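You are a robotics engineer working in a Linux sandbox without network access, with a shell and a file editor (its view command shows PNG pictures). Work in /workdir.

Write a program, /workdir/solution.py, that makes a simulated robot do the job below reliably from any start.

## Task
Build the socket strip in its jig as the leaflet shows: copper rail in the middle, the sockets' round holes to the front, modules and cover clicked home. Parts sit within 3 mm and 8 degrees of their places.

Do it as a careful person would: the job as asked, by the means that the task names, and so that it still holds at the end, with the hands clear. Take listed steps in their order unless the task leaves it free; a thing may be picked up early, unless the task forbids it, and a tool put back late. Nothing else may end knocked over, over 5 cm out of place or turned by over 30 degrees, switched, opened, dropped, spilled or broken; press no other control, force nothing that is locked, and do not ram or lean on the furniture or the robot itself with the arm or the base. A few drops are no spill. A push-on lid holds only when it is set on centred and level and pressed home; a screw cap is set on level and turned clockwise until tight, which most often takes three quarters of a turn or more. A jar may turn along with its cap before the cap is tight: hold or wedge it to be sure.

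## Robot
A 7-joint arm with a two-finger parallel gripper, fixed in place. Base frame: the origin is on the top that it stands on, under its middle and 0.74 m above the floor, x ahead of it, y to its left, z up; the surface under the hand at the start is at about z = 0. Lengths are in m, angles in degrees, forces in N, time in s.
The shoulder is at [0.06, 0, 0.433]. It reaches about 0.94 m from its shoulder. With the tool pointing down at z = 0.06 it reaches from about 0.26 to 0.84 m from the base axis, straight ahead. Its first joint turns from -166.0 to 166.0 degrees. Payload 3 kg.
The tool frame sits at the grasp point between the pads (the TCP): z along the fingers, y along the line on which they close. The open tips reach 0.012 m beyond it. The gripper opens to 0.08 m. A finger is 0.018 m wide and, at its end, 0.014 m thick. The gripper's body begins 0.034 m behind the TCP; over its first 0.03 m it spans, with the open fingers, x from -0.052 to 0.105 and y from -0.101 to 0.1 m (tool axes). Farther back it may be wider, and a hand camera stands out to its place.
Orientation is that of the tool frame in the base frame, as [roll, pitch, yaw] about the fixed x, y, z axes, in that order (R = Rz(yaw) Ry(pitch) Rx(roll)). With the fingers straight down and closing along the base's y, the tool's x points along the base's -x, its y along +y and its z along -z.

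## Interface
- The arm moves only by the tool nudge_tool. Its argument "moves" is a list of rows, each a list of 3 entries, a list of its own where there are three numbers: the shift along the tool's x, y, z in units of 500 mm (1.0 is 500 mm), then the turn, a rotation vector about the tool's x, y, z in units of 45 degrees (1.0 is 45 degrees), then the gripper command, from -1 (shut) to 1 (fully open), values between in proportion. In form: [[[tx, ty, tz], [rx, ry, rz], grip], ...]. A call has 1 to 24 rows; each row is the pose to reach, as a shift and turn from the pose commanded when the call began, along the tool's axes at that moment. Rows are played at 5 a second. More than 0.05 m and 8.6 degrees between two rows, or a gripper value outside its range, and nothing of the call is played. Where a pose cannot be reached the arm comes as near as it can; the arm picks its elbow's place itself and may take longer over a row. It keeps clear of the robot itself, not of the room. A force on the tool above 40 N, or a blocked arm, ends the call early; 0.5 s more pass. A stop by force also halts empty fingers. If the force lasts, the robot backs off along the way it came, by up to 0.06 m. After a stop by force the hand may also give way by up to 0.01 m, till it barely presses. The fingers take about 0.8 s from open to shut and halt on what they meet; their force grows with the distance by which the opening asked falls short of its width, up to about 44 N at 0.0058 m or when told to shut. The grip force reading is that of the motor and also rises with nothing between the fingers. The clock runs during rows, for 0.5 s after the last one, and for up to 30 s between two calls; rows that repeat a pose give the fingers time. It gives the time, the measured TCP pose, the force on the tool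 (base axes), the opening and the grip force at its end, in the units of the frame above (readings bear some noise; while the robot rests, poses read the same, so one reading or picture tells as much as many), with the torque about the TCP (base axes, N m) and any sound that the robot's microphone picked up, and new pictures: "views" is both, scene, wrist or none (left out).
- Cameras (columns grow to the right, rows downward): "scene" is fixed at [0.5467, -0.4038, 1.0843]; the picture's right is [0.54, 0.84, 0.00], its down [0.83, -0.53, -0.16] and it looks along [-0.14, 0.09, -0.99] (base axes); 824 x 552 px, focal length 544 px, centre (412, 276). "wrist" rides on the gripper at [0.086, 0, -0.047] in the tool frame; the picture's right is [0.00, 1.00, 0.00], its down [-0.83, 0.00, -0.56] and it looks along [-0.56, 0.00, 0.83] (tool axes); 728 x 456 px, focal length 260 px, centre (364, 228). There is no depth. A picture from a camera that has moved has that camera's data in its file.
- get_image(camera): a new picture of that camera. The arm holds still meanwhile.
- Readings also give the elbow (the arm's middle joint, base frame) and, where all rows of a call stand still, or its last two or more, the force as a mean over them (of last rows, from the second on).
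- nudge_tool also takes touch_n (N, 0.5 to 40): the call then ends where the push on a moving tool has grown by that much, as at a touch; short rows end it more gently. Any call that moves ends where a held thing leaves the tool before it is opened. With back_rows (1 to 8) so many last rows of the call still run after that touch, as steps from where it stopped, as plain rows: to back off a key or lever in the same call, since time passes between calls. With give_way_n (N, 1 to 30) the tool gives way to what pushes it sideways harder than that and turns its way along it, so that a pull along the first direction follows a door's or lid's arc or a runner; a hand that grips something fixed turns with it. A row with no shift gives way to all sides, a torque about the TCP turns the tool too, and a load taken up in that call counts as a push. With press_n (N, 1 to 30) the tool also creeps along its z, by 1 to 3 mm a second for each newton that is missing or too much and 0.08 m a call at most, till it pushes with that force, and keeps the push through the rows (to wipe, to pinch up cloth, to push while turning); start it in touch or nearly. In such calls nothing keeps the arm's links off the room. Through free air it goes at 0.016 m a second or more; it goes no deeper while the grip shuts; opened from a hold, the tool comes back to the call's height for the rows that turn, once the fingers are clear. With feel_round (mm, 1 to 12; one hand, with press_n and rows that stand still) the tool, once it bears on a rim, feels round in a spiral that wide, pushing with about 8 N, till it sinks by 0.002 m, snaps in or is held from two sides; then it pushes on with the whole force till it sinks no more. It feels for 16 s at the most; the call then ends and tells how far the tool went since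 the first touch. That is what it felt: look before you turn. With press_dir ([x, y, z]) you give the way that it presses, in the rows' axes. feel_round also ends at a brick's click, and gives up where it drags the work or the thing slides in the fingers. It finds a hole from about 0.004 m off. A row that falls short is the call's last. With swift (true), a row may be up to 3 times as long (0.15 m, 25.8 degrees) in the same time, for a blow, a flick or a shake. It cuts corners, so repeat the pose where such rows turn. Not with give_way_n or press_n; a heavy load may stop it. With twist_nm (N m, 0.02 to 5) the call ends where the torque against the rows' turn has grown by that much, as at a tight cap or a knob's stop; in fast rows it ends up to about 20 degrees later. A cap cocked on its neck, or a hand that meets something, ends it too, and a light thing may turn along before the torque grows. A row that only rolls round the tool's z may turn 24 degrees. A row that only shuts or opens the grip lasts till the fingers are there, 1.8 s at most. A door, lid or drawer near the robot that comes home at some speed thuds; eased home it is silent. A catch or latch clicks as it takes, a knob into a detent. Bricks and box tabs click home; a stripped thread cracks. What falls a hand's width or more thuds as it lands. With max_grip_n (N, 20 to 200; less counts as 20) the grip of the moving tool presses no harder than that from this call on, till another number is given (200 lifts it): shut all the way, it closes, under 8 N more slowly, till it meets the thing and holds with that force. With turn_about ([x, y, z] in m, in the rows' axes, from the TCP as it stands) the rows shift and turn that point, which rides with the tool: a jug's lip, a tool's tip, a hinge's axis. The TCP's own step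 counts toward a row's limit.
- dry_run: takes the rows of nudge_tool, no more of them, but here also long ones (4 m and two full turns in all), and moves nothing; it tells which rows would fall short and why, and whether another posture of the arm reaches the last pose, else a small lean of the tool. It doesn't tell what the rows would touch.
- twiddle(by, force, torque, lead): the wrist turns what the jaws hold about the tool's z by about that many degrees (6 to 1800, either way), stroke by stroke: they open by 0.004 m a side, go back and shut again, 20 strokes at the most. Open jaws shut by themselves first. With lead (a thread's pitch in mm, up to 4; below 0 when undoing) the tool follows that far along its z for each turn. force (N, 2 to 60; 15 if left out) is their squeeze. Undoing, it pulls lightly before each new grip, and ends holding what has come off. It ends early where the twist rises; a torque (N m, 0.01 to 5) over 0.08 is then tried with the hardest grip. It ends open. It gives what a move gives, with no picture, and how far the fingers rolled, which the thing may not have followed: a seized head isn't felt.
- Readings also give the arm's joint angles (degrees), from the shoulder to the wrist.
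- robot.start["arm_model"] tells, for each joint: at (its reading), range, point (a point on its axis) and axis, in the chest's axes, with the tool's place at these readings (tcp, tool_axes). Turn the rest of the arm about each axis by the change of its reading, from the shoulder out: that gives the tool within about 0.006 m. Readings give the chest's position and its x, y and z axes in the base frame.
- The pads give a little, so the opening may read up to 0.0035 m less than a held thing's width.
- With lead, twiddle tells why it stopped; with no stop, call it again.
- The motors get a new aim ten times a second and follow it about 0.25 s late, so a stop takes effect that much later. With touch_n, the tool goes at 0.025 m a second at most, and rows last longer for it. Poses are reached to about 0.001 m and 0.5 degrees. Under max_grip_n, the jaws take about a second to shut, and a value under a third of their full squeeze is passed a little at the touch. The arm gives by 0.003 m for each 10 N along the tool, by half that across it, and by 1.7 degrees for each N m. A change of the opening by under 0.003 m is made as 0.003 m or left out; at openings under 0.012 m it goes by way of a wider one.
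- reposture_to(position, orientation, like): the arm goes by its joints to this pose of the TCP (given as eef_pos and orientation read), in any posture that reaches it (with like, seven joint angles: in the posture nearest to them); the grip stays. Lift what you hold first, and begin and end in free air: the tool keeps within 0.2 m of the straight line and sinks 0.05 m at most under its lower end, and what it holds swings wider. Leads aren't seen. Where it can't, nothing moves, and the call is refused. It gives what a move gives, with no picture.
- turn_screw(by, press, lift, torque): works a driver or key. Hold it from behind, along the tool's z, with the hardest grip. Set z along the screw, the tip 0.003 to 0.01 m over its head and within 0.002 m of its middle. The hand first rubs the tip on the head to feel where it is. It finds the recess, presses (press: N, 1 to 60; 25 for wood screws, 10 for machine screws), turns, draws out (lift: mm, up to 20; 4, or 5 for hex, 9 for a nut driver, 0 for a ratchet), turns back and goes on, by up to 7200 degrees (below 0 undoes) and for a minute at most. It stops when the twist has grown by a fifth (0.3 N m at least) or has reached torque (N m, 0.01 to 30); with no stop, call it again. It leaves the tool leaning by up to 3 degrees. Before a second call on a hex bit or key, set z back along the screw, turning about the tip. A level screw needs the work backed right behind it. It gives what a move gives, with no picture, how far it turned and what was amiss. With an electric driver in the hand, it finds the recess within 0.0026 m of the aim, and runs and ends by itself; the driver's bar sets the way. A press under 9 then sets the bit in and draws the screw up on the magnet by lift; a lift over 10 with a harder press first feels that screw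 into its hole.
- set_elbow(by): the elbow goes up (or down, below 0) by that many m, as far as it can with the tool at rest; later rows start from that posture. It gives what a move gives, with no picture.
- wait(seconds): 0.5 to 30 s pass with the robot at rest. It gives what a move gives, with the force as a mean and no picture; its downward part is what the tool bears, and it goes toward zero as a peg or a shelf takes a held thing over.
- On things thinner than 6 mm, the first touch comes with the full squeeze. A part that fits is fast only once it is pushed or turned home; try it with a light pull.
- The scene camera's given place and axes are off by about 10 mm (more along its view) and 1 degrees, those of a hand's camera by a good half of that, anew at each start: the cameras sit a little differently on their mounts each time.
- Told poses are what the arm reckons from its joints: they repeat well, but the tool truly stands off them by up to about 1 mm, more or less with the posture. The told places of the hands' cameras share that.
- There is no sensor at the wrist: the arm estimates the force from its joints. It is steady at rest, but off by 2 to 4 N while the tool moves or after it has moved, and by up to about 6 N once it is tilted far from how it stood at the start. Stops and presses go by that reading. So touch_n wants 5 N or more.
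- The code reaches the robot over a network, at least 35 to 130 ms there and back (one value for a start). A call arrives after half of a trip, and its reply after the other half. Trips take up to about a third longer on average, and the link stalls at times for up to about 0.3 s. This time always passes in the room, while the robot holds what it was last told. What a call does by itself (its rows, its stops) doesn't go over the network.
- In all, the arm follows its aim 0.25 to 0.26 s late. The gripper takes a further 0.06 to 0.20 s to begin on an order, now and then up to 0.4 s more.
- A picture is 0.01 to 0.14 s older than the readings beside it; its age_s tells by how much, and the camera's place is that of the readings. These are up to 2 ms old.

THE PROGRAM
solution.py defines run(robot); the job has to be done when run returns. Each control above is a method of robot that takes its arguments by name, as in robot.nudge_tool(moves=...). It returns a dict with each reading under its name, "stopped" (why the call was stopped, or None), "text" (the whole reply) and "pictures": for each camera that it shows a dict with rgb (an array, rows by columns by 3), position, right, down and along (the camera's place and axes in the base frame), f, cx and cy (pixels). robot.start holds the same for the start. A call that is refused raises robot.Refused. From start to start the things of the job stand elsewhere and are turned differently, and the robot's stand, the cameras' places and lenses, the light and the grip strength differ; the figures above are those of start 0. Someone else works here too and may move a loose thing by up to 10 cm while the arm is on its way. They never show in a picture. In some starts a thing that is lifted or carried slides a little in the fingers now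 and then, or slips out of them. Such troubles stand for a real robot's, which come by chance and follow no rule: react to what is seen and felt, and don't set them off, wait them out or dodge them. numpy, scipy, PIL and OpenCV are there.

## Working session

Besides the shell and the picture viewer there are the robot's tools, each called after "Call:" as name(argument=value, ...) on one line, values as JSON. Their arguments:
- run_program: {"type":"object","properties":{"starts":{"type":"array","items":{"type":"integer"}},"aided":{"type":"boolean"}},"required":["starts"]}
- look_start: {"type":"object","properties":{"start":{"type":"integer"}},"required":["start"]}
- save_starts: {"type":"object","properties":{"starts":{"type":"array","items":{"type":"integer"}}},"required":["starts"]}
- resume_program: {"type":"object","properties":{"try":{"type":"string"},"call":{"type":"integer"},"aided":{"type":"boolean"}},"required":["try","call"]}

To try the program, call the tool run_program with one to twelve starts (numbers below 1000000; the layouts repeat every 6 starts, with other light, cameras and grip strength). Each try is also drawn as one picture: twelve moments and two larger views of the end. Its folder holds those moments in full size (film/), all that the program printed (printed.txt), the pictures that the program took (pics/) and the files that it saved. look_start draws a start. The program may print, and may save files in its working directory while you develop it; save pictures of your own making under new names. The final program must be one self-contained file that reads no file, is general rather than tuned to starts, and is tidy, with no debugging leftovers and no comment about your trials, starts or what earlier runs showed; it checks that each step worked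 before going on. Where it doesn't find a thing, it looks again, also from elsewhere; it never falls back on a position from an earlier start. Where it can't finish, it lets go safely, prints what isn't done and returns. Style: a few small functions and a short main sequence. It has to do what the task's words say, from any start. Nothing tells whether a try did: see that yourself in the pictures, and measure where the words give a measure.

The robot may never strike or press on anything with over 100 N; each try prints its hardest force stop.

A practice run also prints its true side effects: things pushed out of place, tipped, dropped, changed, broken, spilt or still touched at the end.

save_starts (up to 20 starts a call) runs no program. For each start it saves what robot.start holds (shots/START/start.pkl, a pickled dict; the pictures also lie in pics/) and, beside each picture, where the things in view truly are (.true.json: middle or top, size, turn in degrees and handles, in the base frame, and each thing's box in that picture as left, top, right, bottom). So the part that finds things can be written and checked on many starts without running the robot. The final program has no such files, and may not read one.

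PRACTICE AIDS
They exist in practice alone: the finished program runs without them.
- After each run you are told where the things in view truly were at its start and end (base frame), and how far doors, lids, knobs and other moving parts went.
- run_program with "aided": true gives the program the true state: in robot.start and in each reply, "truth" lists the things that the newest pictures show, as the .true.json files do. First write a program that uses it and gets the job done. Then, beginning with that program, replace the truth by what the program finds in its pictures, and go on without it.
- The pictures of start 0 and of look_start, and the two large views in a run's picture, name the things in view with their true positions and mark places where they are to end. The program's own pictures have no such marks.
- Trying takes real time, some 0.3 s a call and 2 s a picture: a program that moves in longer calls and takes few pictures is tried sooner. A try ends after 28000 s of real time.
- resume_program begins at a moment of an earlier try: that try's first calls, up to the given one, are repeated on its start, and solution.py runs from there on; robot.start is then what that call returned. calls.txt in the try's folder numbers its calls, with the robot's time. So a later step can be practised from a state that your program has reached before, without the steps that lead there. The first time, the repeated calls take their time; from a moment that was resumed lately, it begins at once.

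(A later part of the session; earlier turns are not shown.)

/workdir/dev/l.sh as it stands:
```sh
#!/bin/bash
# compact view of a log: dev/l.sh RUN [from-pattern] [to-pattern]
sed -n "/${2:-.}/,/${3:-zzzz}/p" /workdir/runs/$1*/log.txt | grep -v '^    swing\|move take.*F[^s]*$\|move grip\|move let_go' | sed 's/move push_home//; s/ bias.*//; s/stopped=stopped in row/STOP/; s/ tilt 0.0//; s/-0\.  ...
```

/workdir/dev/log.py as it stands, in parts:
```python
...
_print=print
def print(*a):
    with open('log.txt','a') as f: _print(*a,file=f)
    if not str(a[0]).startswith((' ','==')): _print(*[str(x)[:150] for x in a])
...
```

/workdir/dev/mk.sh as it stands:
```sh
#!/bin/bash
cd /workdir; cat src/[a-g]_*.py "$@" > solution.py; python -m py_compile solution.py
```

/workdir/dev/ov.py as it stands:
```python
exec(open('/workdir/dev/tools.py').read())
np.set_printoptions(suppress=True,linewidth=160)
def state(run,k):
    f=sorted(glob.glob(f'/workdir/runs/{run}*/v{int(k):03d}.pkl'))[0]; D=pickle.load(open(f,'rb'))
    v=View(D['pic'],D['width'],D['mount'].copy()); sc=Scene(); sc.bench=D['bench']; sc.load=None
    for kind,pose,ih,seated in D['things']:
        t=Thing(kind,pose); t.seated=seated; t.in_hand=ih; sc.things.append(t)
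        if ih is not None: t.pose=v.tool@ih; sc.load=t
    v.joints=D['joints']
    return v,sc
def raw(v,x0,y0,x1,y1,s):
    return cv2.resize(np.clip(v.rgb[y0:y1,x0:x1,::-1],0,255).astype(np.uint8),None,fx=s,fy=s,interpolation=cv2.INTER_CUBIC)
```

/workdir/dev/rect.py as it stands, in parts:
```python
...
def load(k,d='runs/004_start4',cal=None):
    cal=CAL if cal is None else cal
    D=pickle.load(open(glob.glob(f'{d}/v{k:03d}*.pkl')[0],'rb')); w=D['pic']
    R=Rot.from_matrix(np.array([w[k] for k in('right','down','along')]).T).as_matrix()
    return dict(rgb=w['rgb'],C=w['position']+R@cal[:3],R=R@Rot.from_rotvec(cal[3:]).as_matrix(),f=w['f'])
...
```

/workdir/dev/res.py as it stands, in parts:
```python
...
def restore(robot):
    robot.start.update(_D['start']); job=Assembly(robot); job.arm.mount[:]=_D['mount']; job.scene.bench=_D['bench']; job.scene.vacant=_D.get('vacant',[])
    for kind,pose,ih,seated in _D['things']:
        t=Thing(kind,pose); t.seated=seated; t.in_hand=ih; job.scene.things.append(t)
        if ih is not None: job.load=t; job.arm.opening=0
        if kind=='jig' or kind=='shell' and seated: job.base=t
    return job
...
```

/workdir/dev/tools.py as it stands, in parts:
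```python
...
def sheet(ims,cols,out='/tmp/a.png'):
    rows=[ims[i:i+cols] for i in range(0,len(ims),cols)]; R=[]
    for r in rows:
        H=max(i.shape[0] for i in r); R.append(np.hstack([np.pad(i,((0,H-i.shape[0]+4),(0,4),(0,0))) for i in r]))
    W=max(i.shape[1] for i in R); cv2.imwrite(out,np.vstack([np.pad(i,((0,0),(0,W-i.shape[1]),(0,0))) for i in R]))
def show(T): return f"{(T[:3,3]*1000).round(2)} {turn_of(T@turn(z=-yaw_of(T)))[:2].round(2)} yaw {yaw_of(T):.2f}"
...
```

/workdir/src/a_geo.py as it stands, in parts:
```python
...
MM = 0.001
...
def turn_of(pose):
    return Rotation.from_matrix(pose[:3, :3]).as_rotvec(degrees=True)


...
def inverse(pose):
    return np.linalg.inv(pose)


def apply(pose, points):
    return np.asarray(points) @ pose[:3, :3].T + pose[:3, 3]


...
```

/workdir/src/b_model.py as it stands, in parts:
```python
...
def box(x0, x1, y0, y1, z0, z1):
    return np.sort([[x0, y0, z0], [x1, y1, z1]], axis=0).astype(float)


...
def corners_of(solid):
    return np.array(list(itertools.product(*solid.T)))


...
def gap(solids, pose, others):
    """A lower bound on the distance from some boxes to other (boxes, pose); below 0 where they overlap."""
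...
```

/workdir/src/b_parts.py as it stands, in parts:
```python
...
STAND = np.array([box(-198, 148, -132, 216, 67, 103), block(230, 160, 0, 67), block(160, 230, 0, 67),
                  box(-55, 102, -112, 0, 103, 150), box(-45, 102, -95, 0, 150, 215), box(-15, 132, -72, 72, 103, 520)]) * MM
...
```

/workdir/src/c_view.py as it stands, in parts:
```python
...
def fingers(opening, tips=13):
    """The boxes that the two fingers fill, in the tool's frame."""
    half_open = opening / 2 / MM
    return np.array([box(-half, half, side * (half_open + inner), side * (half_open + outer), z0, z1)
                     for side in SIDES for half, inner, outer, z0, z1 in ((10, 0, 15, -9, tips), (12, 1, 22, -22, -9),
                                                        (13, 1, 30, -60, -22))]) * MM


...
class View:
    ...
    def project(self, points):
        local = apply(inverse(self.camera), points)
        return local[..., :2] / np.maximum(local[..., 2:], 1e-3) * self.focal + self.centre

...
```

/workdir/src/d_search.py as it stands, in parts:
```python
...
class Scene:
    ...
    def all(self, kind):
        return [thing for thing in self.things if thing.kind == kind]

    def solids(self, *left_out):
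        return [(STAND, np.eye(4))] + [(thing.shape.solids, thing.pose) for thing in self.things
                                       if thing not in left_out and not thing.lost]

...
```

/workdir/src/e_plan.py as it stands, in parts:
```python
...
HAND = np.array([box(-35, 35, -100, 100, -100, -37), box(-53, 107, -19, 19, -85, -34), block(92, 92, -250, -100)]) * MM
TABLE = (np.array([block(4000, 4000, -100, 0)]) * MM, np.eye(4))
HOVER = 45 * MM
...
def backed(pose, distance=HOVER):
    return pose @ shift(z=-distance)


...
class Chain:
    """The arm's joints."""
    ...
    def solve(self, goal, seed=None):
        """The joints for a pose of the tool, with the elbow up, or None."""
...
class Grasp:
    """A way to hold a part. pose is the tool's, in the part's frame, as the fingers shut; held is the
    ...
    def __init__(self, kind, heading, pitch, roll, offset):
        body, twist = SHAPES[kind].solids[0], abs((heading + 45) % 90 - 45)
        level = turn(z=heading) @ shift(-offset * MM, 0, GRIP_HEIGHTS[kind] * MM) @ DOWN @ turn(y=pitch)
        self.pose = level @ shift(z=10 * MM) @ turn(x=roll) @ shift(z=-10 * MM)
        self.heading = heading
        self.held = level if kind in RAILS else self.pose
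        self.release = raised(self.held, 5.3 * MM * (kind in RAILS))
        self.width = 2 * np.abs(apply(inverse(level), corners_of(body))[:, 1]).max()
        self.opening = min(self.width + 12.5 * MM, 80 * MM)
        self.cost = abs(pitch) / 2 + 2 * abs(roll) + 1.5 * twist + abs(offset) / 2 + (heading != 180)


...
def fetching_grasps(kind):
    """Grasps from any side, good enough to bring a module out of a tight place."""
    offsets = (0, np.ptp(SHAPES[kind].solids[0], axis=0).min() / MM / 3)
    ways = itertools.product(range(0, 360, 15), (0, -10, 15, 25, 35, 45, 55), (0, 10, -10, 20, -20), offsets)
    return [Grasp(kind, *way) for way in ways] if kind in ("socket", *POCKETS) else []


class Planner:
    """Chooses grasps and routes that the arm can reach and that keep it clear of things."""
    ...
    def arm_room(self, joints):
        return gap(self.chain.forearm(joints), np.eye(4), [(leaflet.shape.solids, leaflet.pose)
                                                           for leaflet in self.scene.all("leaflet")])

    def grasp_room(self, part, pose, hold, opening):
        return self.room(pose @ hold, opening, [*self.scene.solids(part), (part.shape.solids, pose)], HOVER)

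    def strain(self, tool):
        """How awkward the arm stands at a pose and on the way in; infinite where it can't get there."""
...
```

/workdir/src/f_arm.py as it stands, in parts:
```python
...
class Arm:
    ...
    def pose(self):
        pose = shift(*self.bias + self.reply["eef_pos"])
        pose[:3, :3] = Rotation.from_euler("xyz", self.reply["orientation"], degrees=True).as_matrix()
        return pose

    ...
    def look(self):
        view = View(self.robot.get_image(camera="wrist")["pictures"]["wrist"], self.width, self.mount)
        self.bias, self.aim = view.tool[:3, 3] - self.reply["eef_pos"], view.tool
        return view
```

```bash
cd /workdir; grep -h 'plan socket.*via' runs/021*/log.txt | cut -c1-90; for r in 22 27 23; do grep -B3 'look' runs/021_start$r/log.txt | grep swing | awk '{gsub(/\[|\]/," "); if ($5+0>160 && ($6+0>12 || $6+0<-12)) print}' | cut -c1-70; done; grep -h 'find rack' runs/021*/log.txt | cut -c1-60; grep -h mount8 runs/021*/log.txt | uniq| cut -c1-100; cat dev/t_plan.py | head -50; python - <<'E'
import pickle
S=pickle.load(open('/workdir/runs/021_start23/start.pkl','rb')); print(S['arm_model'])
E
```

```text
  plan socket (262.8,-72.2,0.0) yaw 0.3 tilt 0.0 (180, 25, 0, 0) via 4s
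  plan socket (187.8,-171.5,0.0) yaw -6.4 tilt 0.0 (90, 25, 0, 0) via 4s
  plan socket (62.4,-204.1,-0.0) yaw 23.6 tilt 0.0 (90, 35, 0, 0) via 2s
  plan socket (190.8,-12.5,0.0) yaw 28.4 tilt 0.0 (180, 45, 0, 10) via 5s
  plan socket (147.4,-230.0,-0.0) yaw 31.0 tilt 0.0 (90, 15, 0, 0) via 3s
  plan socket (10.3,-206.6,-0.0) yaw -38.2 tilt 0.0 (90, 25, 0, 10) via 6s
  plan socket (209.1,-124.4,-0.0) yaw 2.3 tilt 0.0 (90, 45, 0, 10) via 3s
  plan socket (225.0,-55.7,-0.0) yaw 7.4 tilt 0.0 (0, 0, 20, 0) via 5s
  plan socket (225.0,-55.7,-0.0) yaw 7.4 tilt 0.0 (0, 0, 20, 0) via 4s
  plan socket (225.0,-55.7,-0.0) yaw 7.4 tilt 0.0 (0, 0, 20, 0) via 3s
  plan socket (225.0,-55.7,-0.0) yaw 7.4 tilt 0.0 (0, 0, 20, 0) via 5s
  plan socket (225.0,-55.7,-0.0) yaw 7.4 tilt 0.0 (0, 0, 20, 0) via 5s
  plan socket (225.0,-55.7,-0.0) yaw 7.4 tilt 0.0 (0, 0, 20, 0) via 11s
  plan socket (225.0,-55.7,-0.0) yaw 7.4 tilt 0.0 (0, 0, 20, 0) via 6s
  plan socket (225.0,-55.7,-0.0) yaw 7.4 tilt 0.0 (0, 0, 20, 0) via 6s
  plan socket (225.0,-55.7,-0.0) yaw 7.4 tilt 0.0 (0, 0, 20, 0) via 9s
  plan socket (225.0,-55.7,-0.0) yaw 7.4 tilt 0.0 (0, 0, 20, 0) via 7s
  plan socket (225.0,-55.7,-0.0) yaw 7.4 tilt 0.0 (0, 0, 20, 0) via 4s
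  plan socket (225.0,-55.7,-0.0) yaw 7.4 tilt 0.0 (0, 0, 20, 0) via 3s
  plan socket (130.3,-247.7,0.0) yaw -5.2 tilt 0.0 (90, 15, 0, 0) via 6s
  plan socket (45.8,-269.1,-0.0) yaw 0.9 tilt 0.0 (90, 15, 0, 0) via 4s
  plan socket (256.0,-100.3,-0.0) yaw 31.3 tilt 0.0 (90, 25, 0, 0) via 4s
  plan socket (40.4,-206.1,0.0) yaw 7.8 tilt 0.0 (90, 35, 0, 0) via 7s
  plan socket (145.5,-152.3,-0.0) yaw -6.3 tilt 0.0 (90, 55, 0, 0) via 8s
  plan socket (59.2,-268.1,-0.0) yaw 16.5 tilt 0.0 (90, 15, 0, 0) via 4s
  plan socket (252.0,-33.3,-0.0) yaw 12.4 tilt 0.0 (90, 35, 0, 0) via 7s
  plan socket (171.1,-150.5,0.0) yaw -18.4 tilt 0.0 (90, 55, 0, 10) via 10s
  plan socket (186.9,-88.5,-0.0) yaw 4.3 tilt 0.0 (180, 45, 0, 10) via 8s
  plan socket (261.9,-73.8,-0.0) yaw 0.3 tilt 0.0 (180, 25, 0, 0) via 4s
  plan socket (186.7,-173.0,-0.0) yaw -6.4 tilt 0.0 (90, 25, 0, 0) via 4s
  plan socket (60.9,-205.6,-0.0) yaw 23.7 tilt 0.0 (90, 35, 0, 0) via 3s
  plan socket (189.9,-14.1,-0.0) yaw 28.3 tilt 0.0 (180, 45, 0, 10) via 7s
  plan socket (148.5,-232.2,-0.0) yaw 31.2 tilt 0.0 (90, 15, 0, 0) via 5s
  plan socket (11.1,-209.1,-0.0) yaw -38.2 tilt 0.0 (90, 25, 0, 10) via 6s
  plan socket (210.0,-126.8,-0.0) yaw 2.3 tilt 0.0 (90, 55, 0, 0) via 3s
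  plan socket (226.0,-58.2,-0.0) yaw 7.4 tilt 0.0 (0, 0, 20, 0) via 5s
  plan socket (226.0,-58.2,-0.0) yaw 7.4 tilt 0.0 (0, 0, 20, 0) via 6s
  plan socket (226.0,-58.2,-0.0) yaw 7.4 tilt 0.0 (0, 0, 20, 0) via 8s
  plan socket (226.0,-58.2,-0.0) yaw 7.4 tilt 0.0 (0, 0, 20, 0) via 8s
  plan socket (226.0,-58.2,-0.0) yaw 7.4 tilt 0.0 (0, 0, 20, 0) via 4s
  plan socket (226.0,-58.2,-0.0) yaw 7.4 tilt 0.0 (0, 0, 20, 0) via 7s
  plan socket (226.0,-58.2,-0.0) yaw 7.4 tilt 0.0 (0, 0, 20, 0) via 8s
  plan socket (226.0,-58.2,-0.0) yaw 7.4 tilt 0.0 (0, 0, 20, 0) via 4s
  plan socket (226.0,-58.2,-0.0) yaw 7.4 tilt 0.0 (0, 0, 20, 0) via 3s
  plan socket (226.0,-58.2,-0.0) yaw 7.4 tilt 0.0 (0, 0, 20, 0) via 3s
  plan socket (226.0,-58.2,-0.0) yaw 7.4 tilt 0.0 (0, 0, 20, 0) via 3s
  plan socket (226.0,-58.2,-0.0) yaw 7.4 tilt 0.0 (0, 0, 20, 0) via 3s
  plan socket (129.4,-247.4,-0.0) yaw -5.5 tilt 0.0 (90, 15, 0, 0) via 7s
  plan socket (256.0,-100.6,-0.0) yaw 31.2 tilt 0.0 (90, 25, 0, 0) via 4s
  plan socket (39.9,-205.4,-0.0) yaw 7.5 tilt 0.0 (90, 35, 0, 0) via 9s
  plan socket (145.3,-152.3,-0.0) yaw -6.4 tilt 0.0 (90, 55, 0, 0) via 9s
    swing  -41.  29. -28. 163. -56.  -8.  -2.  off 2.0 z75 t212 F 1.2,
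    swing  -76.  19.  40. 169.  27.  24.  16.  off 2.0 z113 t223 F 0.1
    swing   -4.  21. -11. 161. -15.  43.  -5.  off 1.0 z107 t325 F -0.
  find rack [0.51] (450.6,-82.7,-0.0) yaw 0.1 tilt 0.0  12s
  find rack [0.57] (449.4,-79.3,-0.0) yaw 0.2 tilt 0.0  12s
  find rack [0.58] (399.8,-128.5,-0.0) yaw 0.1 tilt 0.0  4s
  find rack [0.48] (449.8,-81.5,-0.0) yaw 0.0 tilt 0.0  10s
  find rack [0.51] (80.1,-447.3,-0.0) yaw 90.1 tilt 0.0  10s
  find rack [0.4, 0.52] (400.5,-131.2,-0.0) yaw 0.1 tilt 0.0
  find rack [0.25, 0.54] (451.7,-79.7,-0.0) yaw 0.1 tilt 0.0
  find rack [0.29, 0.6] (448.6,-80.7,-0.0) yaw 0.1 tilt 0.0 
  find rack [0.57] (400.8,-130.4,-0.0) yaw 0.2 tilt 0.0  15s
  find rack [0.63] (80.1,-450.8,-0.0) yaw 90.0 tilt 0.0  6s
  find rack [0.57] (400.0,-131.5,-0.0) yaw -0.1 tilt 0.0  17
  mount8 [4.1, 3.91, -2.78, -0.17, 0.6, -1.01] share 0.7 (450.5,-202.0,8.0) yaw -0.0 tilt 0.0
  mount8 [4.84, -1.37, 10.43, 0.09, -0.14, -0.29] share 0.76 (449.6,-198.8,8.0) yaw 0.1 tilt 0.0
  mount8 [0.27, 1.52, -2.9, 0.85, 0.12, -0.17] share 0.72 (399.9,-248.1,8.0) yaw 0.0 tilt 0.0
  mount8 [-1.17, -4.09, 4.2, -0.41, -0.37, -0.35] share 0.66 (449.9,-200.8,8.0) yaw 0.0 tilt 0.0
  mount8 [-0.27, -3.65, 2.45, -0.47, 0.2, 0.25] share 0.71 (199.6,-447.2,8.0) yaw 90.0 tilt 0.0
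  mount8 [-3.13, 1.19, 11.9, -0.3, -0.1, -0.15] share 0.7 (400.4,-250.3,8.0) yaw 0.1 tilt 0.0
  mount8 [2.99, -1.2, 14.49, 0.03, 0.5, 0.63] share 0.74 (451.8,-199.1,8.0) yaw 0.1 tilt 0.0
  mount8 [4.0, 1.27, -2.35, -0.57, 0.19, 0.01] share 0.8 (448.5,-200.3,8.0) yaw 0.1 tilt 0.0
  mount8 [-5.31, -0.81, 9.95, -0.23, -0.5, -0.19] share 0.76 (401.0,-249.9,8.0) yaw 0.1 tilt 0.0
  mount8 [-2.77, 1.36, 1.96, 0.16, -0.1, -0.01] share 0.67 (449.9,-198.1,8.0) yaw -0.0 tilt 0.0
  mount8 [4.57, -5.4, -3.27, 0.06, 0.31, 0.07] share 0.8 (199.8,-450.8,8.0) yaw 90.0 tilt 0.0
  mount8 [2.44, -0.64, 7.09, 0.41, 0.1, -0.14] share 0.76 (399.9,-251.0,8.0) yaw -0.1 tilt 0.0
exec(open('/workdir/dev/data.py').read())
import time
_gi=Grasp.__init__
def _g(s,k,*w): _gi(s,k,*w); s.way=tuple(int(x) for x in w)
Grasp.__init__=_g
def scene_of(L):
    sc=Scene(); seen=[]
    for k,p in things(L):
        if any(k==k2 and np.linalg.norm(p[:3,3]-q[:3,3])<.015 for k2,q in seen): continue
        seen.append((k,p))
    J=dict(seen)['jig']
    for k,p in seen:
        if k=='leaflet': p=p@shift(0,-.0975)@RESTS[k]
        if k=='rail': k='copper' if (inverse(J)@p)[1,3]>.14 else 'brass'
        sc.things.append(Thing(k,p))
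    return sc,J
def desc(g): 
    return f'{g.way}'
if __name__=='__main__':
  for L in map(int,sys.argv[1:]):
    sc,J=scene_of(L); st=pickle.load(open(f'/workdir/shots/{L}/start.pkl','rb')); ch=Chain(st); pl=Planner(ch,sc); done=[]; q=np.array(st['joint angles'])
    def go(goal,op,load):
        global q
        r=pl.route(q,goal,op,load); q=ch.solve(goal)
        return 'NOROUTE' if r is None else f'^{len(r)}/{max(ch.tool(j)[2,3] for j in r)*100:.0f}'
    print('L',L)
    for kind,*xyz in STEPS:
        seat=J@shift(*np.array(xyz)*MM); t=time.time()
        for part in sorted([p for p in sc.all(kind) if p not in done],key=lambda p:-np.linalg.norm(p.pose[:3,3]-[.06,0,0])):
            plan=pl.plan(part,seat)
            if plan: break
        if not plan: print('  ',kind,'NO PLAN',part.pose[:2,3].round(3)); part.pose=seat; done.append(part); continue
        out=''
        while True:
            g,stop=plan; room=pl.grasp_room(part,part.pose,g.pose,g.opening)
            out+=f' {desc(g)} gap{room*1000:.1f} '+go(backed(part.pose@g.pose),g.opening,None)
            if stop is not None: out+=str(q.round().astype(int))
            if kind=='shell': sc.vacant+=[part.pose@shift(x) for x in (0,.06,-.06,.12,-.12)]
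            part.in_hand=inverse(g.held); dest=seat if stop is None else stop
            out+=go(backed(dest@g.held),g.width,part); part.pose=dest
            if stop is None: break
            out+=f' via yaw {yaw_of(stop):.0f}'; plan=pl.plan(part,seat)
        done.append(part); print('  ',kind,out,f'{time.time()-t:.0f}s')
{'at': [6.82, -10.75, 2.39, 149.43, 0.68, 41.29, 8.62], 'range': [[-164.0, 164.0], [-99.0, 99.0], [-164.0, 164.0], [6.0, 174.0], [-164.0, 164.0], [-33.0, 179.0], [-209.0, 119.0]], 'point': [[0.06, 0.0, 0.0], [0.06, 0.0, 0.0], [0.0015, -0.007, 0.3105], [0.0815, 0.006, 0.3259], [0.3932, 0.0545, 0.0919], [0.3932, 0.0545, 0.0919], [0.4803, 0.0678, -0.0151]], 'axis': [[0.0, 0.0, 1.0], [-0.1187, 0.9929, 0.0], [-0.1852, -0.0221, 0.9825], [-0.1593, 0.9872, -0.0078], [0.6527, 0.0994, -0.7511], [-0.1506, 0.9886, 0.0], [0.0005, 0.0001, -1.0]], 'slides': [False, False, False, False, False, False, False], 'tcp': [0.4803, 0.0678, -0.1151], 'tool_axes': [[-1.0, -0.0006, -0.0005], [-0.0006, 1.0, 0.0001], [0.0005, 0.0001, -1.0]]}
```

```bash
cd /workdir; python - <<'E'
import glob,re,collections
R=collections.defaultdict(list)
for f in sorted(glob.glob('runs/021*/log.txt')):
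    L=open(f).read(); j=float(re.findall(r'mount8.*share ([\d.]+)',L)[-1]); a,_,b=L.partition('== shell')
    for tag,txt in (('survey',a),('hover',b)):
        for k,l in re.findall(r'  find (\w+) \[([^\]]*)\]',txt):
            v=[float(x) for x in l.split(',')]; R[k,tag].append((v[-1],round(v[-1]/j,2),round(max(v[:-1]+[0])/j,2)))
    for k,v in re.findall(r'sits (\w+) \[.*\] ([\d.]+)',L): R[k,'sits'].append((float(v),round(float(v)/j,2),0))
    for l in re.findall(r'rails \[([^\]]*)\]',L): R['rails',''] += [(float(x),round(float(x)/j,2),0) for x in l.split(',')]
for k,v in sorted(R.items()): print(k,len(v),'min',min(x[0] for x in v),'rel',min(x[1] for x in v),'med',sorted(x[1] for x in v)[len(v)//2],'wrong',max(x[2] for x in v))
E
cat > /tmp/t.py <<'E'
exec(open('/workdir/dev/ov.py').read())
_gi=Grasp.__init__
def _g(s,k,*w): _gi(s,k,*w); s.way=tuple(int(x) for x in w)
Grasp.__init__=_g
k=max(int(f[-7:-4]) for f in glob.glob('/workdir/runs/021_start29/v*.pkl')); v,sc=state('021_start29',k); print(k)
ch=Chain(pickle.load(open('/workdir/runs/021_start29/start.pkl','rb'))); pl=Planner(ch,sc)
part=[t for t in sc.all('socket') if not t.seated and t.pose[1,3]>-.1][0]; print(show(part.pose),show(sc.all('leaflet')[0].pose))
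res=[]
for way in itertools.product(range(0,360,10),(-30,-20,-10,0,10,20,30,40,50,58),(0,10,-10,20,-20,30,-30),(-10,0,10,16)):
    g=Grasp('socket',*way); r=pl.grasp_room(part,part.pose,g.pose,g.opening)
    if r>-3*MM:
        T=part.pose@g.pose; w=apply(T,[0,0,-.207]); d=np.hypot(w[0]-.06,w[1])
        if d>.2: res.append((d,r,g))
res.sort(key=lambda x:-x[0])
for d,r,g in res[:30]:
    q=ch.solve(part.pose@g.pose); print(g.way,round(d*1000),round(r*1000,1),None if q is None else (q.round().astype(int),round(pl.arm_room(q)*1000)))
E
python /tmp/t.py
```

```text
('boot', 'hover') 9 min 0.57 rel 0.77 med 0.92 wrong 0.0
('boot', 'sits') 7 min 0.45 rel 0.63 med 0.7 wrong 0
('boot', 'survey') 11 min 0.57 rel 0.81 med 0.87 wrong 0.25
('brass', 'sits') 18 min 0.52 rel 0.73 med 0.88 wrong 0
('breaker', 'hover') 11 min 0.7 rel 0.95 med 1.01 wrong 0.0
('breaker', 'sits') 7 min 0.75 rel 0.97 med 1.03 wrong 0
('breaker', 'survey') 11 min 0.64 rel 0.89 med 0.95 wrong 0.0
('charger', 'hover') 11 min 0.66 rel 0.88 med 0.94 wrong 0.0
('charger', 'sits') 7 min 0.75 rel 0.99 med 1.01 wrong 0
('charger', 'survey') 11 min 0.57 rel 0.86 med 0.89 wrong 0.22
('copper', 'sits') 11 min 0.5 rel 0.76 med 0.89 wrong 0
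('cover', 'hover') 7 min 0.73 rel 1.01 med 1.07 wrong 0.0
('cover', 'sits') 7 min 0.77 rel 0.97 med 1.05 wrong 0
('cover', 'survey') 11 min 0.71 rel 0.99 med 1.04 wrong 0.62
('jig', 'survey') 24 min 0.5 rel 0.69 med 0.91 wrong 0.0
('leaflet', 'survey') 12 min 0.77 rel 1.07 med 1.2 wrong 0.54
('rack', 'survey') 11 min 0.48 rel 0.72 med 0.75 wrong 0.57
('rails', '') 33 min 0.5 rel 0.74 med 0.8 wrong 0
('shell', 'hover') 13 min 0.63 rel 0.84 med 0.91 wrong 0.0
('shell', 'sits') 11 min 0.68 rel 0.89 med 0.93 wrong 0
('shell', 'survey') 11 min 0.54 rel 0.77 med 0.89 wrong 0.52
('socket', 'hover') 63 min 0.57 rel 0.76 med 0.88 wrong 0.0
('socket', 'sits') 34 min 0.61 rel 0.82 med 0.97 wrong 0
('socket', 'survey') 44 min 0.56 rel 0.79 med 0.88 wrong 0.0
('surge', 'hover') 9 min 0.58 rel 0.79 med 0.97 wrong 0.0
('surge', 'sits') 7 min 0.69 rel 0.93 med 0.97 wrong 0
('surge', 'survey') 11 min 0.59 rel 0.83 med 0.95 wrong 0.22
('switch', 'hover') 9 min 0.71 rel 0.94 med 1.04 wrong 0.0
('switch', 'sits') 7 min 0.6 rel 0.83 med 0.86 wrong 0
('switch', 'survey') 11 min 0.6 rel 0.85 med 0.96 wrong 0.0
35
[226.   -58.16  -0.  ] [-0.  0.] yaw 7.39 [479.46 -54.79   5.3 ] [59.99  1.02] yaw 0.97
(90, 58, 20, 10) 343 -1.8 (array([-52,  45,  11, 145,  12,  49,  18]), 140)
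(90, 50, 20, 16) 336 -1.2 (array([-51,  42,  11, 149,  10,  41,  23]), 133)
(90, 50, 20, 10) 332 0.3 (array([-49,  42,  10, 150,  13,  40,  21]), 127)
(120, 58, -20, 16) 328 -1.8 (array([-72,  48,  19, 147,  10,  44,   1]), 157)
(90, 40, 20, 16) 319 0.4 (array([-45,  38,   9, 155,  12,  30,  27]), 114)
(90, 40, 20, 10) 315 -2.4 (array([-51,  39,  13, 155,   5,  29,  32]), 114)
(90, 30, 20, 16) 301 -2.7 (array([-45,  37,  10, 160,   2,  19,  40]), 99)
(260, -20, -20, -10) 274 -2.8 (array([ -43,   36,   10,  165,    0,    7, -124]), 82)
(260, -10, -20, -10) 260 -2.4 (array([ -26,   36,    3,  167,    4,   -1, -117]), 57)
(230, 10, -20, -10) 254 -2.6 (array([-12,  37, -10, 167, -21,  -2, -56]), 67)
(220, 10, -20, -10) 254 -0.3 (array([-18,  36,  -2, 168,   0,  -2, -66]), 53)
(0, 0, 30, -10) 251 -2.0 (array([ -76,   45,   15,  163,  -46,    1, -204]), 109)
(0, -10, 20, 0) 245 -1.7 (array([ -47,   39,    5,  168,  -24,   -6, -204]), 85)
(0, 0, 30, 0) 245 -2.0 (array([ -77,   45,   13,  164,  -48,    1, -204]), 110)
(0, 0, 30, 10) 238 -2.0 (array([ -77,   45,   11,  164,  -50,    0, -204]), 112)
(0, -10, 20, 10) 237 3.1 (array([ -46,   40,    2,  168,  -32,   -7, -199]), 91)
(210, -10, -20, 16) 235 0.9 (array([ -22,   37,    7,  157,  100,   15, -157]), 43)
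(0, 0, 30, 16) 235 -2.0 (array([ -77,   45,   10,  164,  -52,    0, -204]), 112)
(10, 0, 20, -10) 234 -0.5 None
(0, -10, 20, 16) 232 3.1 (array([ -46,   40,   -1,  168,  -38,   -7, -196]), 96)
(350, -10, 20, 10) 229 -1.9 (array([ -52,   41,    7,  170,  -18,  -10, -204]), 79)
(10, 0, 20, 0) 228 1.9 (array([ -45,   42,   -3,  167,  -44,  -15, -204]), 94)
(0, 0, 20, -10) 227 3.2 (array([ -50,   43,    2,  168,  -34,  -17, -204]), 83)
(210, -20, -20, 16) 226 -2.4 (array([ -49,   40,   22,  157,  100,   12, -173]), 73)
(350, -10, 20, 16) 224 2.4 (array([ -52,   41,    6,  170,  -19,  -11, -204]), 78)
(10, 0, 20, 10) 222 3.8 (array([ -45,   43,   -6,  167,  -46,  -16, -204]), 97)
(20, 10, 20, 0) 220 -0.8 None
(0, 0, 20, 0) 219 3.7 (array([ -49,   44,    0,  169,  -36,  -19, -204]), 84)
(10, 0, 20, 16) 219 3.8 (array([ -44,   43,   -7,  168,  -47,  -17, -204]), 99)
(0, -10, 10, 10) 217 0.9 (array([ -22,   41,   -8,  171,  -24,  -19, -194]), 67)
```

```bash
cd /workdir; cat >> /tmp/t.py <<'E'
print()
for way in [(90,45,0,10),(90,55,0,10),(90,58,0,16),(100,55,0,16),(110,55,0,16),(120,55,0,16),(135,55,0,16),(150,55,0,16),(165,55,0,16),(180,55,0,16),(90,55,10,16),(135,58,-10,16)]:
    g=Grasp('socket',*way); hand=np.concatenate([HAND, fingers(g.opening, tips=10)]); hand[:,0,2]-=HOVER; T=part.pose@g.pose
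    out=[(round(gap(hand[i:i+1],T,[(s[j:j+1],p)])*1000,1),i,n,j) for i in range(len(hand)) for n,(s,p) in zip(['table','stand']+[t.kind for t in sc.things],[TABLE]+sc.solids()) for j in range(len(s))]
    print(way,[o for o in sorted(out)[:4] if o[0]<3])
E
sed -i 's/^for way in itertools.product/for way in [] and itertools.product/' /tmp/t.py; python /tmp/t.py; python - <<'E'
import cv2
im=cv2.imread('/workdir/runs/021_start29/film/11_371s.png') if 0 else cv2.imread(sorted(__import__('glob').glob('/workdir/shots/5/pics/*scene.png'))[0]); cv2.imwrite('/tmp/a.png',im)
E
```

```text
35
[226.   -58.16  -0.  ] [-0.  0.] yaw 7.39 [479.46 -54.79   5.3 ] [59.99  1.02] yaw 0.97

(90, 45, 0, 10) [(np.float64(-19.7), 0, 'stand', 0)]
(90, 55, 0, 10) [(np.float64(-18.6), 0, 'stand', 0)]
(90, 58, 0, 16) [(np.float64(-17.5), 0, 'stand', 0)]
(100, 55, 0, 16) [(np.float64(-9.6), 0, 'stand', 0)]
(110, 55, 0, 16) [(np.float64(-4.7), 6, 'leaflet', 0), (np.float64(1.3), 0, 'stand', 0)]
(120, 55, 0, 16) [(np.float64(-11.4), 6, 'leaflet', 0), (np.float64(0.2), 7, 'leaflet', 0), (np.float64(2.7), 0, 'leaflet', 0)]
(135, 55, 0, 16) [(np.float64(-24.0), 0, 'leaflet', 0), (np.float64(-15.8), 6, 'leaflet', 0), (np.float64(-15.0), 7, 'leaflet', 0), (np.float64(-11.0), 8, 'leaflet', 0)]
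(150, 55, 0, 16) [(np.float64(-48.6), 0, 'leaflet', 0), (np.float64(-26.3), 7, 'leaflet', 0), (np.float64(-26.2), 8, 'leaflet', 0), (np.float64(-21.9), 0, 'leaflet', 1)]
(165, 55, 0, 16) [(np.float64(-69.2), 0, 'leaflet', 0), (np.float64(-42.4), 0, 'leaflet', 1), (np.float64(-34.9), 8, 'leaflet', 0), (np.float64(-20.0), 7, 'leaflet', 0)]
(180, 55, 0, 16) [(np.float64(-67.0), 0, 'leaflet', 0), (np.float64(-52.9), 0, 'leaflet', 1), (np.float64(-30.2), 2, 'leaflet', 0), (np.float64(-24.0), 1, 'leaflet', 0)]
(90, 55, 10, 16) [(np.float64(-6.4), 0, 'stand', 0), (np.float64(0.2), 0, 'rack', 3)]
(135, 58, -10, 16) [(np.float64(-13.6), 6, 'leaflet', 0), (np.float64(-7.0), 0, 'leaflet', 0), (np.float64(-5.3), 7, 'leaflet', 0), (np.float64(1.0), 1, 'table', 0)]
```

View /tmp/a.png

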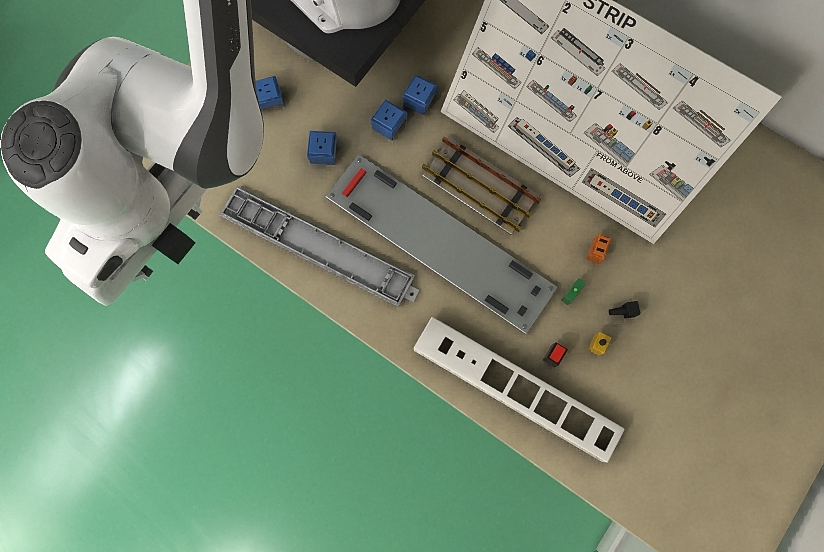

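```bash
cd /workdir; cat > /tmp/t.py <<'E'
exec(open('/workdir/dev/ov.py').read())
v,sc=state('021_start29',35)
ch=Chain(pickle.load(open('/workdir/runs/021_start29/start.pkl','rb'))); pl=Planner(ch,sc)
part=[t for t in sc.all('socket') if not t.seated and t.pose[1,3]>-.1][0]
res=[]
for way in itertools.product(range(80,125,5),(30,35,40,45,50,55),(0,5,10,15,20,25),(0,5,10,15)):
    g=Grasp('socket',*way); r=pl.grasp_room(part,part.pose,g.pose,g.opening)
    if r>0: res.append((r,way,g))
res.sort(key=lambda x:-x[0]); print(len(res))
for r,way,g in res[:14]: print(way,round(r*1000,1),ch.solve(part.pose@g.pose).round(),round(g.opening*1000))
E
python /tmp/t.py
```

```text
5
(90, 40, 20, 15) 1.2 [-47.  39.  10. 155.  11.  30.  28.] 56
(90, 45, 20, 15) 0.4 [-50.  40.  12. 152.   9.  35.  26.] 56
(90, 50, 20, 10) 0.3 [-49.  42.  10. 150.  13.  40.  21.] 56
(90, 55, 20, 10) 0.2 [-49.  44.   9. 147.  14.  46.  18.] 56
(90, 45, 20, 10) 0.0 [-50.  40.  12. 153.  10.  35.  26.] 56
```

```bash
cd /workdir; python - <<'E'
def sub(f,a,b):
    s=open(f).read(); assert s.count(a)==1,(f,a); open(f,'w').write(s.replace(a,b))
sub('src/e_plan.py','''        self.width = 2 * np.abs(apply(inverse(level), corners_of(body))[:, 1]).max()
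''','''        self.width = 2 * np.abs(apply(inverse(self.held), corners_of(body))[:, 1]).max()
''')
sub('src/e_plan.py','(0, 10, -10, 20, -20), offsets','(0, 10, -10, 20, -20, 30, -30), offsets')
E
cat > /tmp/t.py <<'E'
exec(open('/workdir/dev/ov.py').read())
v,sc=state('021_start29',35)
ch=Chain(pickle.load(open('/workdir/runs/021_start29/start.pkl','rb'))); pl=Planner(ch,sc)
part=[t for t in sc.all('socket') if not t.seated and t.pose[1,3]>-.1][0]
res=[]
for way in itertools.product(range(0,360,15),(-20,-10,0,15,25,35,45,55),(0,10,-10,20,-20,30,-30,38,-38),(-10,0,10)):
    g=Grasp('socket',*way); r=pl.grasp_room(part,part.pose,g.pose,g.opening)
    if r>1*MM:
        T=part.pose@g.pose; w=apply(T,[0,0,-.207]); d=np.hypot(w[0]-.06,w[1])
        if d>.2: res.append((d,r,g,way))
res.sort(key=lambda x:-x[0])
for d,r,g,way in res[:20]:
    q=ch.solve(part.pose@g.pose);q2=ch.solve(backed(part.pose@g.pose)); print(way,round(d*1000),round(r*1000,1),round(g.opening*1000),None if q is None else q.round().astype(int),None if q2 is None else q2.round().astype(int), round(pl.strain(part.pose@g.pose),1))
E
python /tmp/t.py
```

```text
(0, -10, 20, 10) 237 1.6 70 [ -46   40    2  168  -32   -7 -199] [ -61   28   13  171  -34    5 -200] 22.7
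(0, 0, 20, -10) 227 3.1 69 [ -50   43    2  168  -34  -17 -204] [ -64   31    8  171  -48   -6 -197] 23.7
(0, 0, 20, 0) 219 3.1 69 [ -49   44    0  169  -36  -19 -204] [ -63   32    4  170  -59   -7 -189] 24.3
(0, 0, 20, 10) 212 3.1 69 None [ -62   32    0  170  -65   -8 -186] inf
(0, 0, 10, -10) 204 2.5 64 None None inf
```

```bash
cd /workdir; cat > /tmp/t.py <<'E'
exec(open('/workdir/dev/ov.py').read())
v,sc=state('021_start29',35)
ch=Chain(pickle.load(open('/workdir/runs/021_start29/start.pkl','rb'))); pl=Planner(ch,sc)
part=[t for t in sc.all('socket') if not t.seated and t.pose[1,3]>-.1][0]
for way in [(0,0,30,0),(0,-10,30,0),(0,-10,25,10),(0,-15,20,10),(345,-10,20,10),(345,0,25,0),(180,0,-25,0),(180,15,-25,0),(210,10,-25,0),(225,10,-20,-10),(240,0,-20,-10),(270,-20,-20,-10),(270,-25,-10,-10)]:
    g=Grasp('socket',*way); hand=np.concatenate([HAND, fingers(g.opening, tips=10)]); hand[:,0,2]-=HOVER; T=part.pose@g.pose
    out=[(round(float(gap(hand[i:i+1],T,[(s[j:j+1],p)]))*1000,1),i,n,j) for i in range(len(hand)) for n,(s,p) in zip(['table','stand']+[t.kind for t in sc.things],[TABLE]+sc.solids()) for j in range(len(s))]
    q=ch.solve(T); print(way,[o for o in sorted(out)[:4] if o[0]<3],q if q is None else q.round())
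E
python /tmp/t.py
```

```text
(0, 0, 30, 0) [(-5.5, 6, 'table', 0)] [ -77.   45.   13.  164.  -48.    1. -204.]
(0, -10, 30, 0) [(-7.5, 6, 'table', 0), (-0.3, 0, 'leaflet', 1), (2.2, 0, 'leaflet', 0)] [ -70.   42.   16.  163.  -35.    9. -204.]
(0, -10, 25, 10) [(-2.8, 6, 'table', 0)] [ -58.   40.    8.  166.  -32.    0. -204.]
(0, -15, 20, 10) [(-1.0, 0, 'leaflet', 1), (1.2, 6, 'table', 0)] [ -44.   38.    5.  167.  -20.   -0. -204.]
(345, -10, 20, 10) [(-6.8, 0, 'leaflet', 1), (-1.0, 0, 'leaflet', 0), (0.1, 6, 'table', 0)] [ -55.   42.    9.  170.  -15.  -12. -204.]
(345, 0, 25, 0) [(-3.2, 6, 'table', 0), (-1.6, 0, 'leaflet', 1)] [ -67.   47.    7.  169.  -32.  -18. -204.]
(180, 0, -25, 0) [(-27.9, 1, 'stand', 0), (-1.3, 3, 'table', 0)] [ -46.   39.   20.  158.   93.    7. -130.]
(180, 15, -25, 0) [(-14.6, 1, 'stand', 0), (-9.1, 0, 'leaflet', 1), (-4.0, 0, 'leaflet', 0), (-3.6, 3, 'table', 0)] [-50.  38.  13. 165.  -1.   6. -40.]
(210, 10, -25, 0) [(-4.5, 3, 'table', 0), (-3.7, 1, 'leaflet', 0), (0.3, 1, 'stand', 0)] [-31.  36.   5. 165.  -0.   6. -61.]
(225, 10, -20, -10) [(-1.2, 0, 'stand', 0), (-0.6, 1, 'leaflet', 0), (-0.1, 3, 'table', 0)] [-16.  37.  -7. 167. -16.  -2. -57.]
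(240, 0, -20, -10) [(-8.4, 0, 'stand', 0), (0.5, 1, 'leaflet', 0), (1.2, 3, 'table', 0)] [-23.  37.   0. 168.  -0.  -5. -90.]
(270, -20, -20, -10) [(-12.9, 0, 'leaflet', 0), (-9.3, 3, 'leaflet', 0), (-2.9, 4, 'leaflet', 0), (0.5, 3, 'table', 0)] [ -34.   36.    6.  164.   -0.    8. -129.]
(270, -25, -10, -10) [(-11.5, 0, 'stand', 0), (-4.2, 3, 'leaflet', 0)] [ -52.   38.   16.  166.    9.    2. -146.]
```

```bash
cd /workdir; cat > /tmp/b.py <<'E'
def run(robot):
    job=restore(robot); arm=job.arm; arm.look()
    part=[t for t in job.scene.all('socket') if not t.seated and t.pose[1,3]>-.1][0]
    for way in [(0,0,20,0),(0,-10,20,10),(0,-10,25,10),(90,40,20,15),(90,50,20,10),(90,55,10,16),(90,55,0,10),(100,55,0,16),(110,55,0,16),(210,10,-25,0),(225,10,-20,-10),(180,0,-25,0)]:
        g=Grasp('socket',*way)
        for T in (part.pose@g.pose,backed(part.pose@g.pose)):
            D=inverse(arm.aim)@T
            r=robot.dry_run(moves=[[list(D[:3,3]/.5),list(turn_of(D)/45),0.5]])
            _print(way,r['text'].replace('\n',' ')[:330])
E
python dev/res.py 021_start29 35 /tmp/b.py
```

```text
try 021_start29 call 206
```

Call:
resume_program(try="021_start29", call=206, aided=true)

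```text
start 29: the program ran to its end; ended at 319 s after 25 calls; force stops 0; side effects: none; picture: runs/022_start29/film.png
truly, at the start (base frame, m): bottom shell middle [0.247, -0.371, 0.007], turned 8.0 degrees; brass rail middle [0.4, -0.13, 0.013], turned 0.0 degrees; copper rail middle [0.4, -0.1, 0.013], turned 0.0 degrees; brass rail middle [0.4, -0.16, 0.013], turned 0.0 degrees; cord boot middle [0.704, -0.178, 0.014], turned 43.0 degrees; socket module middle [0.147, -0.232, 0.018], turned 31.0 degrees; socket module middle [0.01, -0.209, 0.018], turned -38.0 degrees; socket module middle [0.225, -0.058, 0.018], turned 7.0 degrees; socket module middle [0.209, -0.126, 0.018], turned 2.0 degrees; switch module middle [0.654, -0.3, 0.019], turned 3.0 degrees; breaker module middle [0.701, -0.245, 0.02], turned 8.0 degrees; charger module middle [0.619, -0.114, 0.018], turned 13.0 degrees; surge module middle [0.623, -0.198, 0.018], turned -3.0 degrees; strip cover middle [0.633, -0.378, 0.016], turned 5.0 degrees; leaflet middle [0.477, 0.042, 0.133], turned 1.0 degrees
truly, at the end (base frame, m): bottom shell middle [0.408, -0.25, 0.015], turned 0.0 degrees; brass rail middle [0.433, -0.265, 0.019], turned 0.0 degrees; copper rail middle [0.433, -0.25, 0.019], turned 0.0 degrees; brass rail middle [0.433, -0.235, 0.019], turned 0.0 degrees; cord boot middle [0.704, -0.178, 0.014], turned 43.0 degrees; socket module middle [0.365, -0.25, 0.031], turned 0.0 degrees; socket module middle [0.41, -0.25, 0.031], turned 0.0 degrees; socket module middle [0.225, -0.058, 0.018], turned 7.0 degrees; socket module middle [0.456, -0.25, 0.03], turned 0.0 degrees; switch module middle [0.654, -0.3, 0.019], turned 3.0 degrees; breaker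 module middle [0.701, -0.245, 0.02], turned 8.0 degrees; charger module middle [0.619, -0.114, 0.018], turned 13.0 degrees; surge module middle [0.623, -0.198, 0.018], turned -3.0 degrees; strip cover middle [0.633, -0.378, 0.016], turned 5.0 degrees; leaflet middle [0.477, 0.042, 0.133], turned 1.0 degrees
(0, 0, 20, 0) every row is in reach
(0, 0, 20, 0) every row is in reach
(0, -10, 20, 10) every row is in reach
(0, -10, 20, 10) every row is in reach
(0, -10, 25, 10) every row is in reach
(0, -10, 25, 10) every row is in reach
(90, 40, 20, 15) every row is in reach
(90, 40, 20, 15) every row is in reach
(90, 50, 20, 10) every row is in reach
(90, 50, 20, 10) every row is in reach
(90, 55, 10, 16) would fall short: row 1 (row 1: the arm would meet the robot's body; short by 0.004 m and 1.0 degrees; no clear posture reaches the last pose from here; it does with the tool turned by [-1.0, 9.0, 12.0] degrees about the base axes)
(90, 55, 10, 16) every row is in reach
(90, 55, 0, 10) would fall short: row 1 (row 1: the arm would meet the robot's body; short by 0.02 m and 7.0 degrees; no clear posture reaches the last pose from here; it does with the tool turned by [-2.0, 17.0, 25.0] degrees about the base axes)
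(90, 55, 0, 10) every row is in reach
(100, 55, 0, 16) every row is in reach
(100, 55, 0, 16) every row is in reach
(110, 55, 0, 16) every row is in reach
(110, 55, 0, 16) every row is in reach
(210, 10, -25, 0) every row is in reach
(210, 10, -25, 0) every row is in reach
(225, 10, -20, -10) every row is in reach
(225, 10, -20, -10) every row is in reach
(180, 0, -25, 0) would fall short: row 1 (row 1: the arm would meet the robot's body; short by 0.039 m and 3.0 degrees; no clear posture reaches the last pose from here; it does with the tool turned by [-24.0, 16.0, 9.0] degrees about the base axes)
(180, 0, -25, 0) every row is in reach
```

```bash
cd /workdir; git init -q 2>/dev/null; python - <<'E'
def sub(f,a,b):
    s=open(f).read(); assert s.count(a)==1,(f,a); open(f,'w').write(s.replace(a,b))
sub('src/e_plan.py','apply(inverse(self.held), corners_of(body))','apply(inverse(level), corners_of(body))')
sub('src/e_plan.py','(0, 10, -10, 20, -20, 30, -30), offsets','(0, 10, -10, 20, -20), offsets')
E
rm -rf .git
cat > /tmp/t.py <<'E'
exec(open('/workdir/dev/ov.py').read())
v,sc=state('021_start29',35)
ch=Chain(pickle.load(open('/workdir/runs/021_start29/start.pkl','rb'))); pl=Planner(ch,sc)
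part=[t for t in sc.all('socket') if not t.seated and t.pose[1,3]>-.1][0]
for way in [(100,55,0,16),(90,55,10,16),(90,55,0,10),(110,55,0,16),(105,55,0,10),(105,55,0,16),(105,45,0,16),(105,45,10,16),(105,55,10,10),(90,40,20,15)]:
    g=Grasp('socket',*way); T=part.pose@g.pose; out=[]
    for hw in (35,28,22,16):
        H=np.array([box(-hw,hw,-100,100,-100,-37),box(-33,33,-55,55,-100,-37)])*MM
        out.append(round(gap(H,T,[(STAND,np.eye(4))])*1000,1))
    hand=np.concatenate([HAND, fingers(g.opening, tips=10)]); hand[:,0,2]-=HOVER
    o2=[(round(float(gap(hand[i:i+1],T,[(s[j:j+1],p)]))*1000,1),i,n,j) for i in range(len(hand)) for n,(s,p) in zip(['table','stand']+[t.kind for t in sc.things],[TABLE]+sc.solids()) if n!='stand' for j in range(len(s))]
    print(way,np.array(out),sorted(o2)[:2],round(pl.grasp_room(part,part.pose,g.pose,g.opening)*1000,1))
E
python /tmp/t.py
```

```text
(100, 55, 0, 16) [-9.6 -8.4 -7.4 -3.6] [(3.1, 6, 'leaflet', 0), (6.1, 1, 'table', 0)] -9.6
(90, 55, 10, 16) [-6.4 -5.9 -5.5 -5. ] [(0.2, 0, 'rack', 3), (3.2, 6, 'leaflet', 0)] -6.4
(90, 55, 0, 10) [-18.6 -18.1 -17.6 -16.2] [(5.2, 6, 'leaflet', 0), (6.1, 1, 'table', 0)] -18.6
(110, 55, 0, 16) [1.3 3.1 4.7 7.5] [(-4.7, 6, 'leaflet', 0), (6.1, 1, 'table', 0)] -4.7
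(105, 55, 0, 10) [-6.8 -5.2 -3.9 -1. ] [(-5.4, 6, 'leaflet', 0), (6.1, 1, 'table', 0)] -6.8
(105, 55, 0, 16) [-4.5 -2.9 -1.6  1.4] [(-0.8, 6, 'leaflet', 0), (6.1, 1, 'table', 0)] -4.5
(105, 45, 0, 16) [-7.8 -5.9 -4.3 -2.7] [(-2.2, 6, 'leaflet', 0), (6.2, 3, 'socket', 0)] -7.8
(105, 45, 10, 16) [ 5.6  7.5  9.1 10.7] [(-6.4, 6, 'leaflet', 0), (0.6, 0, 'leaflet', 0)] -6.4
(105, 55, 10, 10) [ 7.4  8.9 10.2 11.5] [(-6.6, 6, 'leaflet', 0), (-0.1, 7, 'leaflet', 0)] -6.6
(90, 40, 20, 15) [5.1 5.6 6.2 6.8] [(1.2, 0, 'rack', 3), (1.2, 6, 'leaflet', 0)] 1.2
```

```bash
cd /workdir; dev/l.sh 021_start21 '== brass' | tail -14; cat > /tmp/t.py <<'E'
exec(open('/workdir/dev/ov.py').read())
ims=[]
v,sc=state('019_start18',16); ims.append(raw(v,270,70,400,335,3))
k=max(int(f[-7:-4]) for f in glob.glob('/workdir/runs/021_start21/v*.pkl'))
for kk in (k-4,k-3):
    v,sc=state('021_start21',kk); px=v.project(np.array([[.345,-.133,0],[.565,-.133,0]])); lo=np.maximum(px.min(0)-45,0).astype(int); hi=(px.max(0)+45).astype(int); print(lo,hi)
    im=raw(v,*lo,*hi,2.5); ims.append(im if im.shape[0]>im.shape[1] else np.ascontiguousarray(np.rot90(im)))
sheet(ims,3)
E
python /tmp/t.py
```

```text
 look v21
 TRUTH brass rail [0.45, -0.08, 0.013] 0.0 tilt 0 [0.006, 0.019]
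 TRUTH brass rail [0.455, -0.133, 0.002] 0.0 tilt 90 [0.0, 0.005]
 NOFIND brass [0.23, 0.26, 0.25] (469.6,-147.8,0.0) yaw 0.1 [0 0. 0. 0. 0. -0.] 5s
 look v22
 TRUTH brass rail [0.45, -0.08, 0.013] 0.0 tilt 0 [0.006, 0.019]
 TRUTH brass rail [0.455, -0.133, 0.002] 0.0 tilt 90 [0.0, 0.005]
 NOFIND brass [0.34, 0.2, 0.23, 0.23] (469.6,-147.8,0.0) yaw 0.1 [0 0. 0. 0. 0. -0.] 7s
 look v23
 TRUTH brass rail [0.45, -0.08, 0.013] 0.0 tilt 0 [0.006, 0.019]
 TRUTH brass rail [0.455, -0.133, 0.002] 0.0 tilt 90 [0.0, 0.005]
 NOFIND brass [0.34, 0.32, 0.19, 0.2, 0.2] (469.6,-147.8,0.0) yaw 0.1 [0 0. 0. 0. 0. -0.] 11s
Not finished: the brass is lost.
 move run [ 0.8 0.3 0.2 0.1 -0.2 0.1] t160 F[0.5, -0.6, 0.6] w12.0 g0.1
[329   0] [426 341]
[146 110] [526 205]
```

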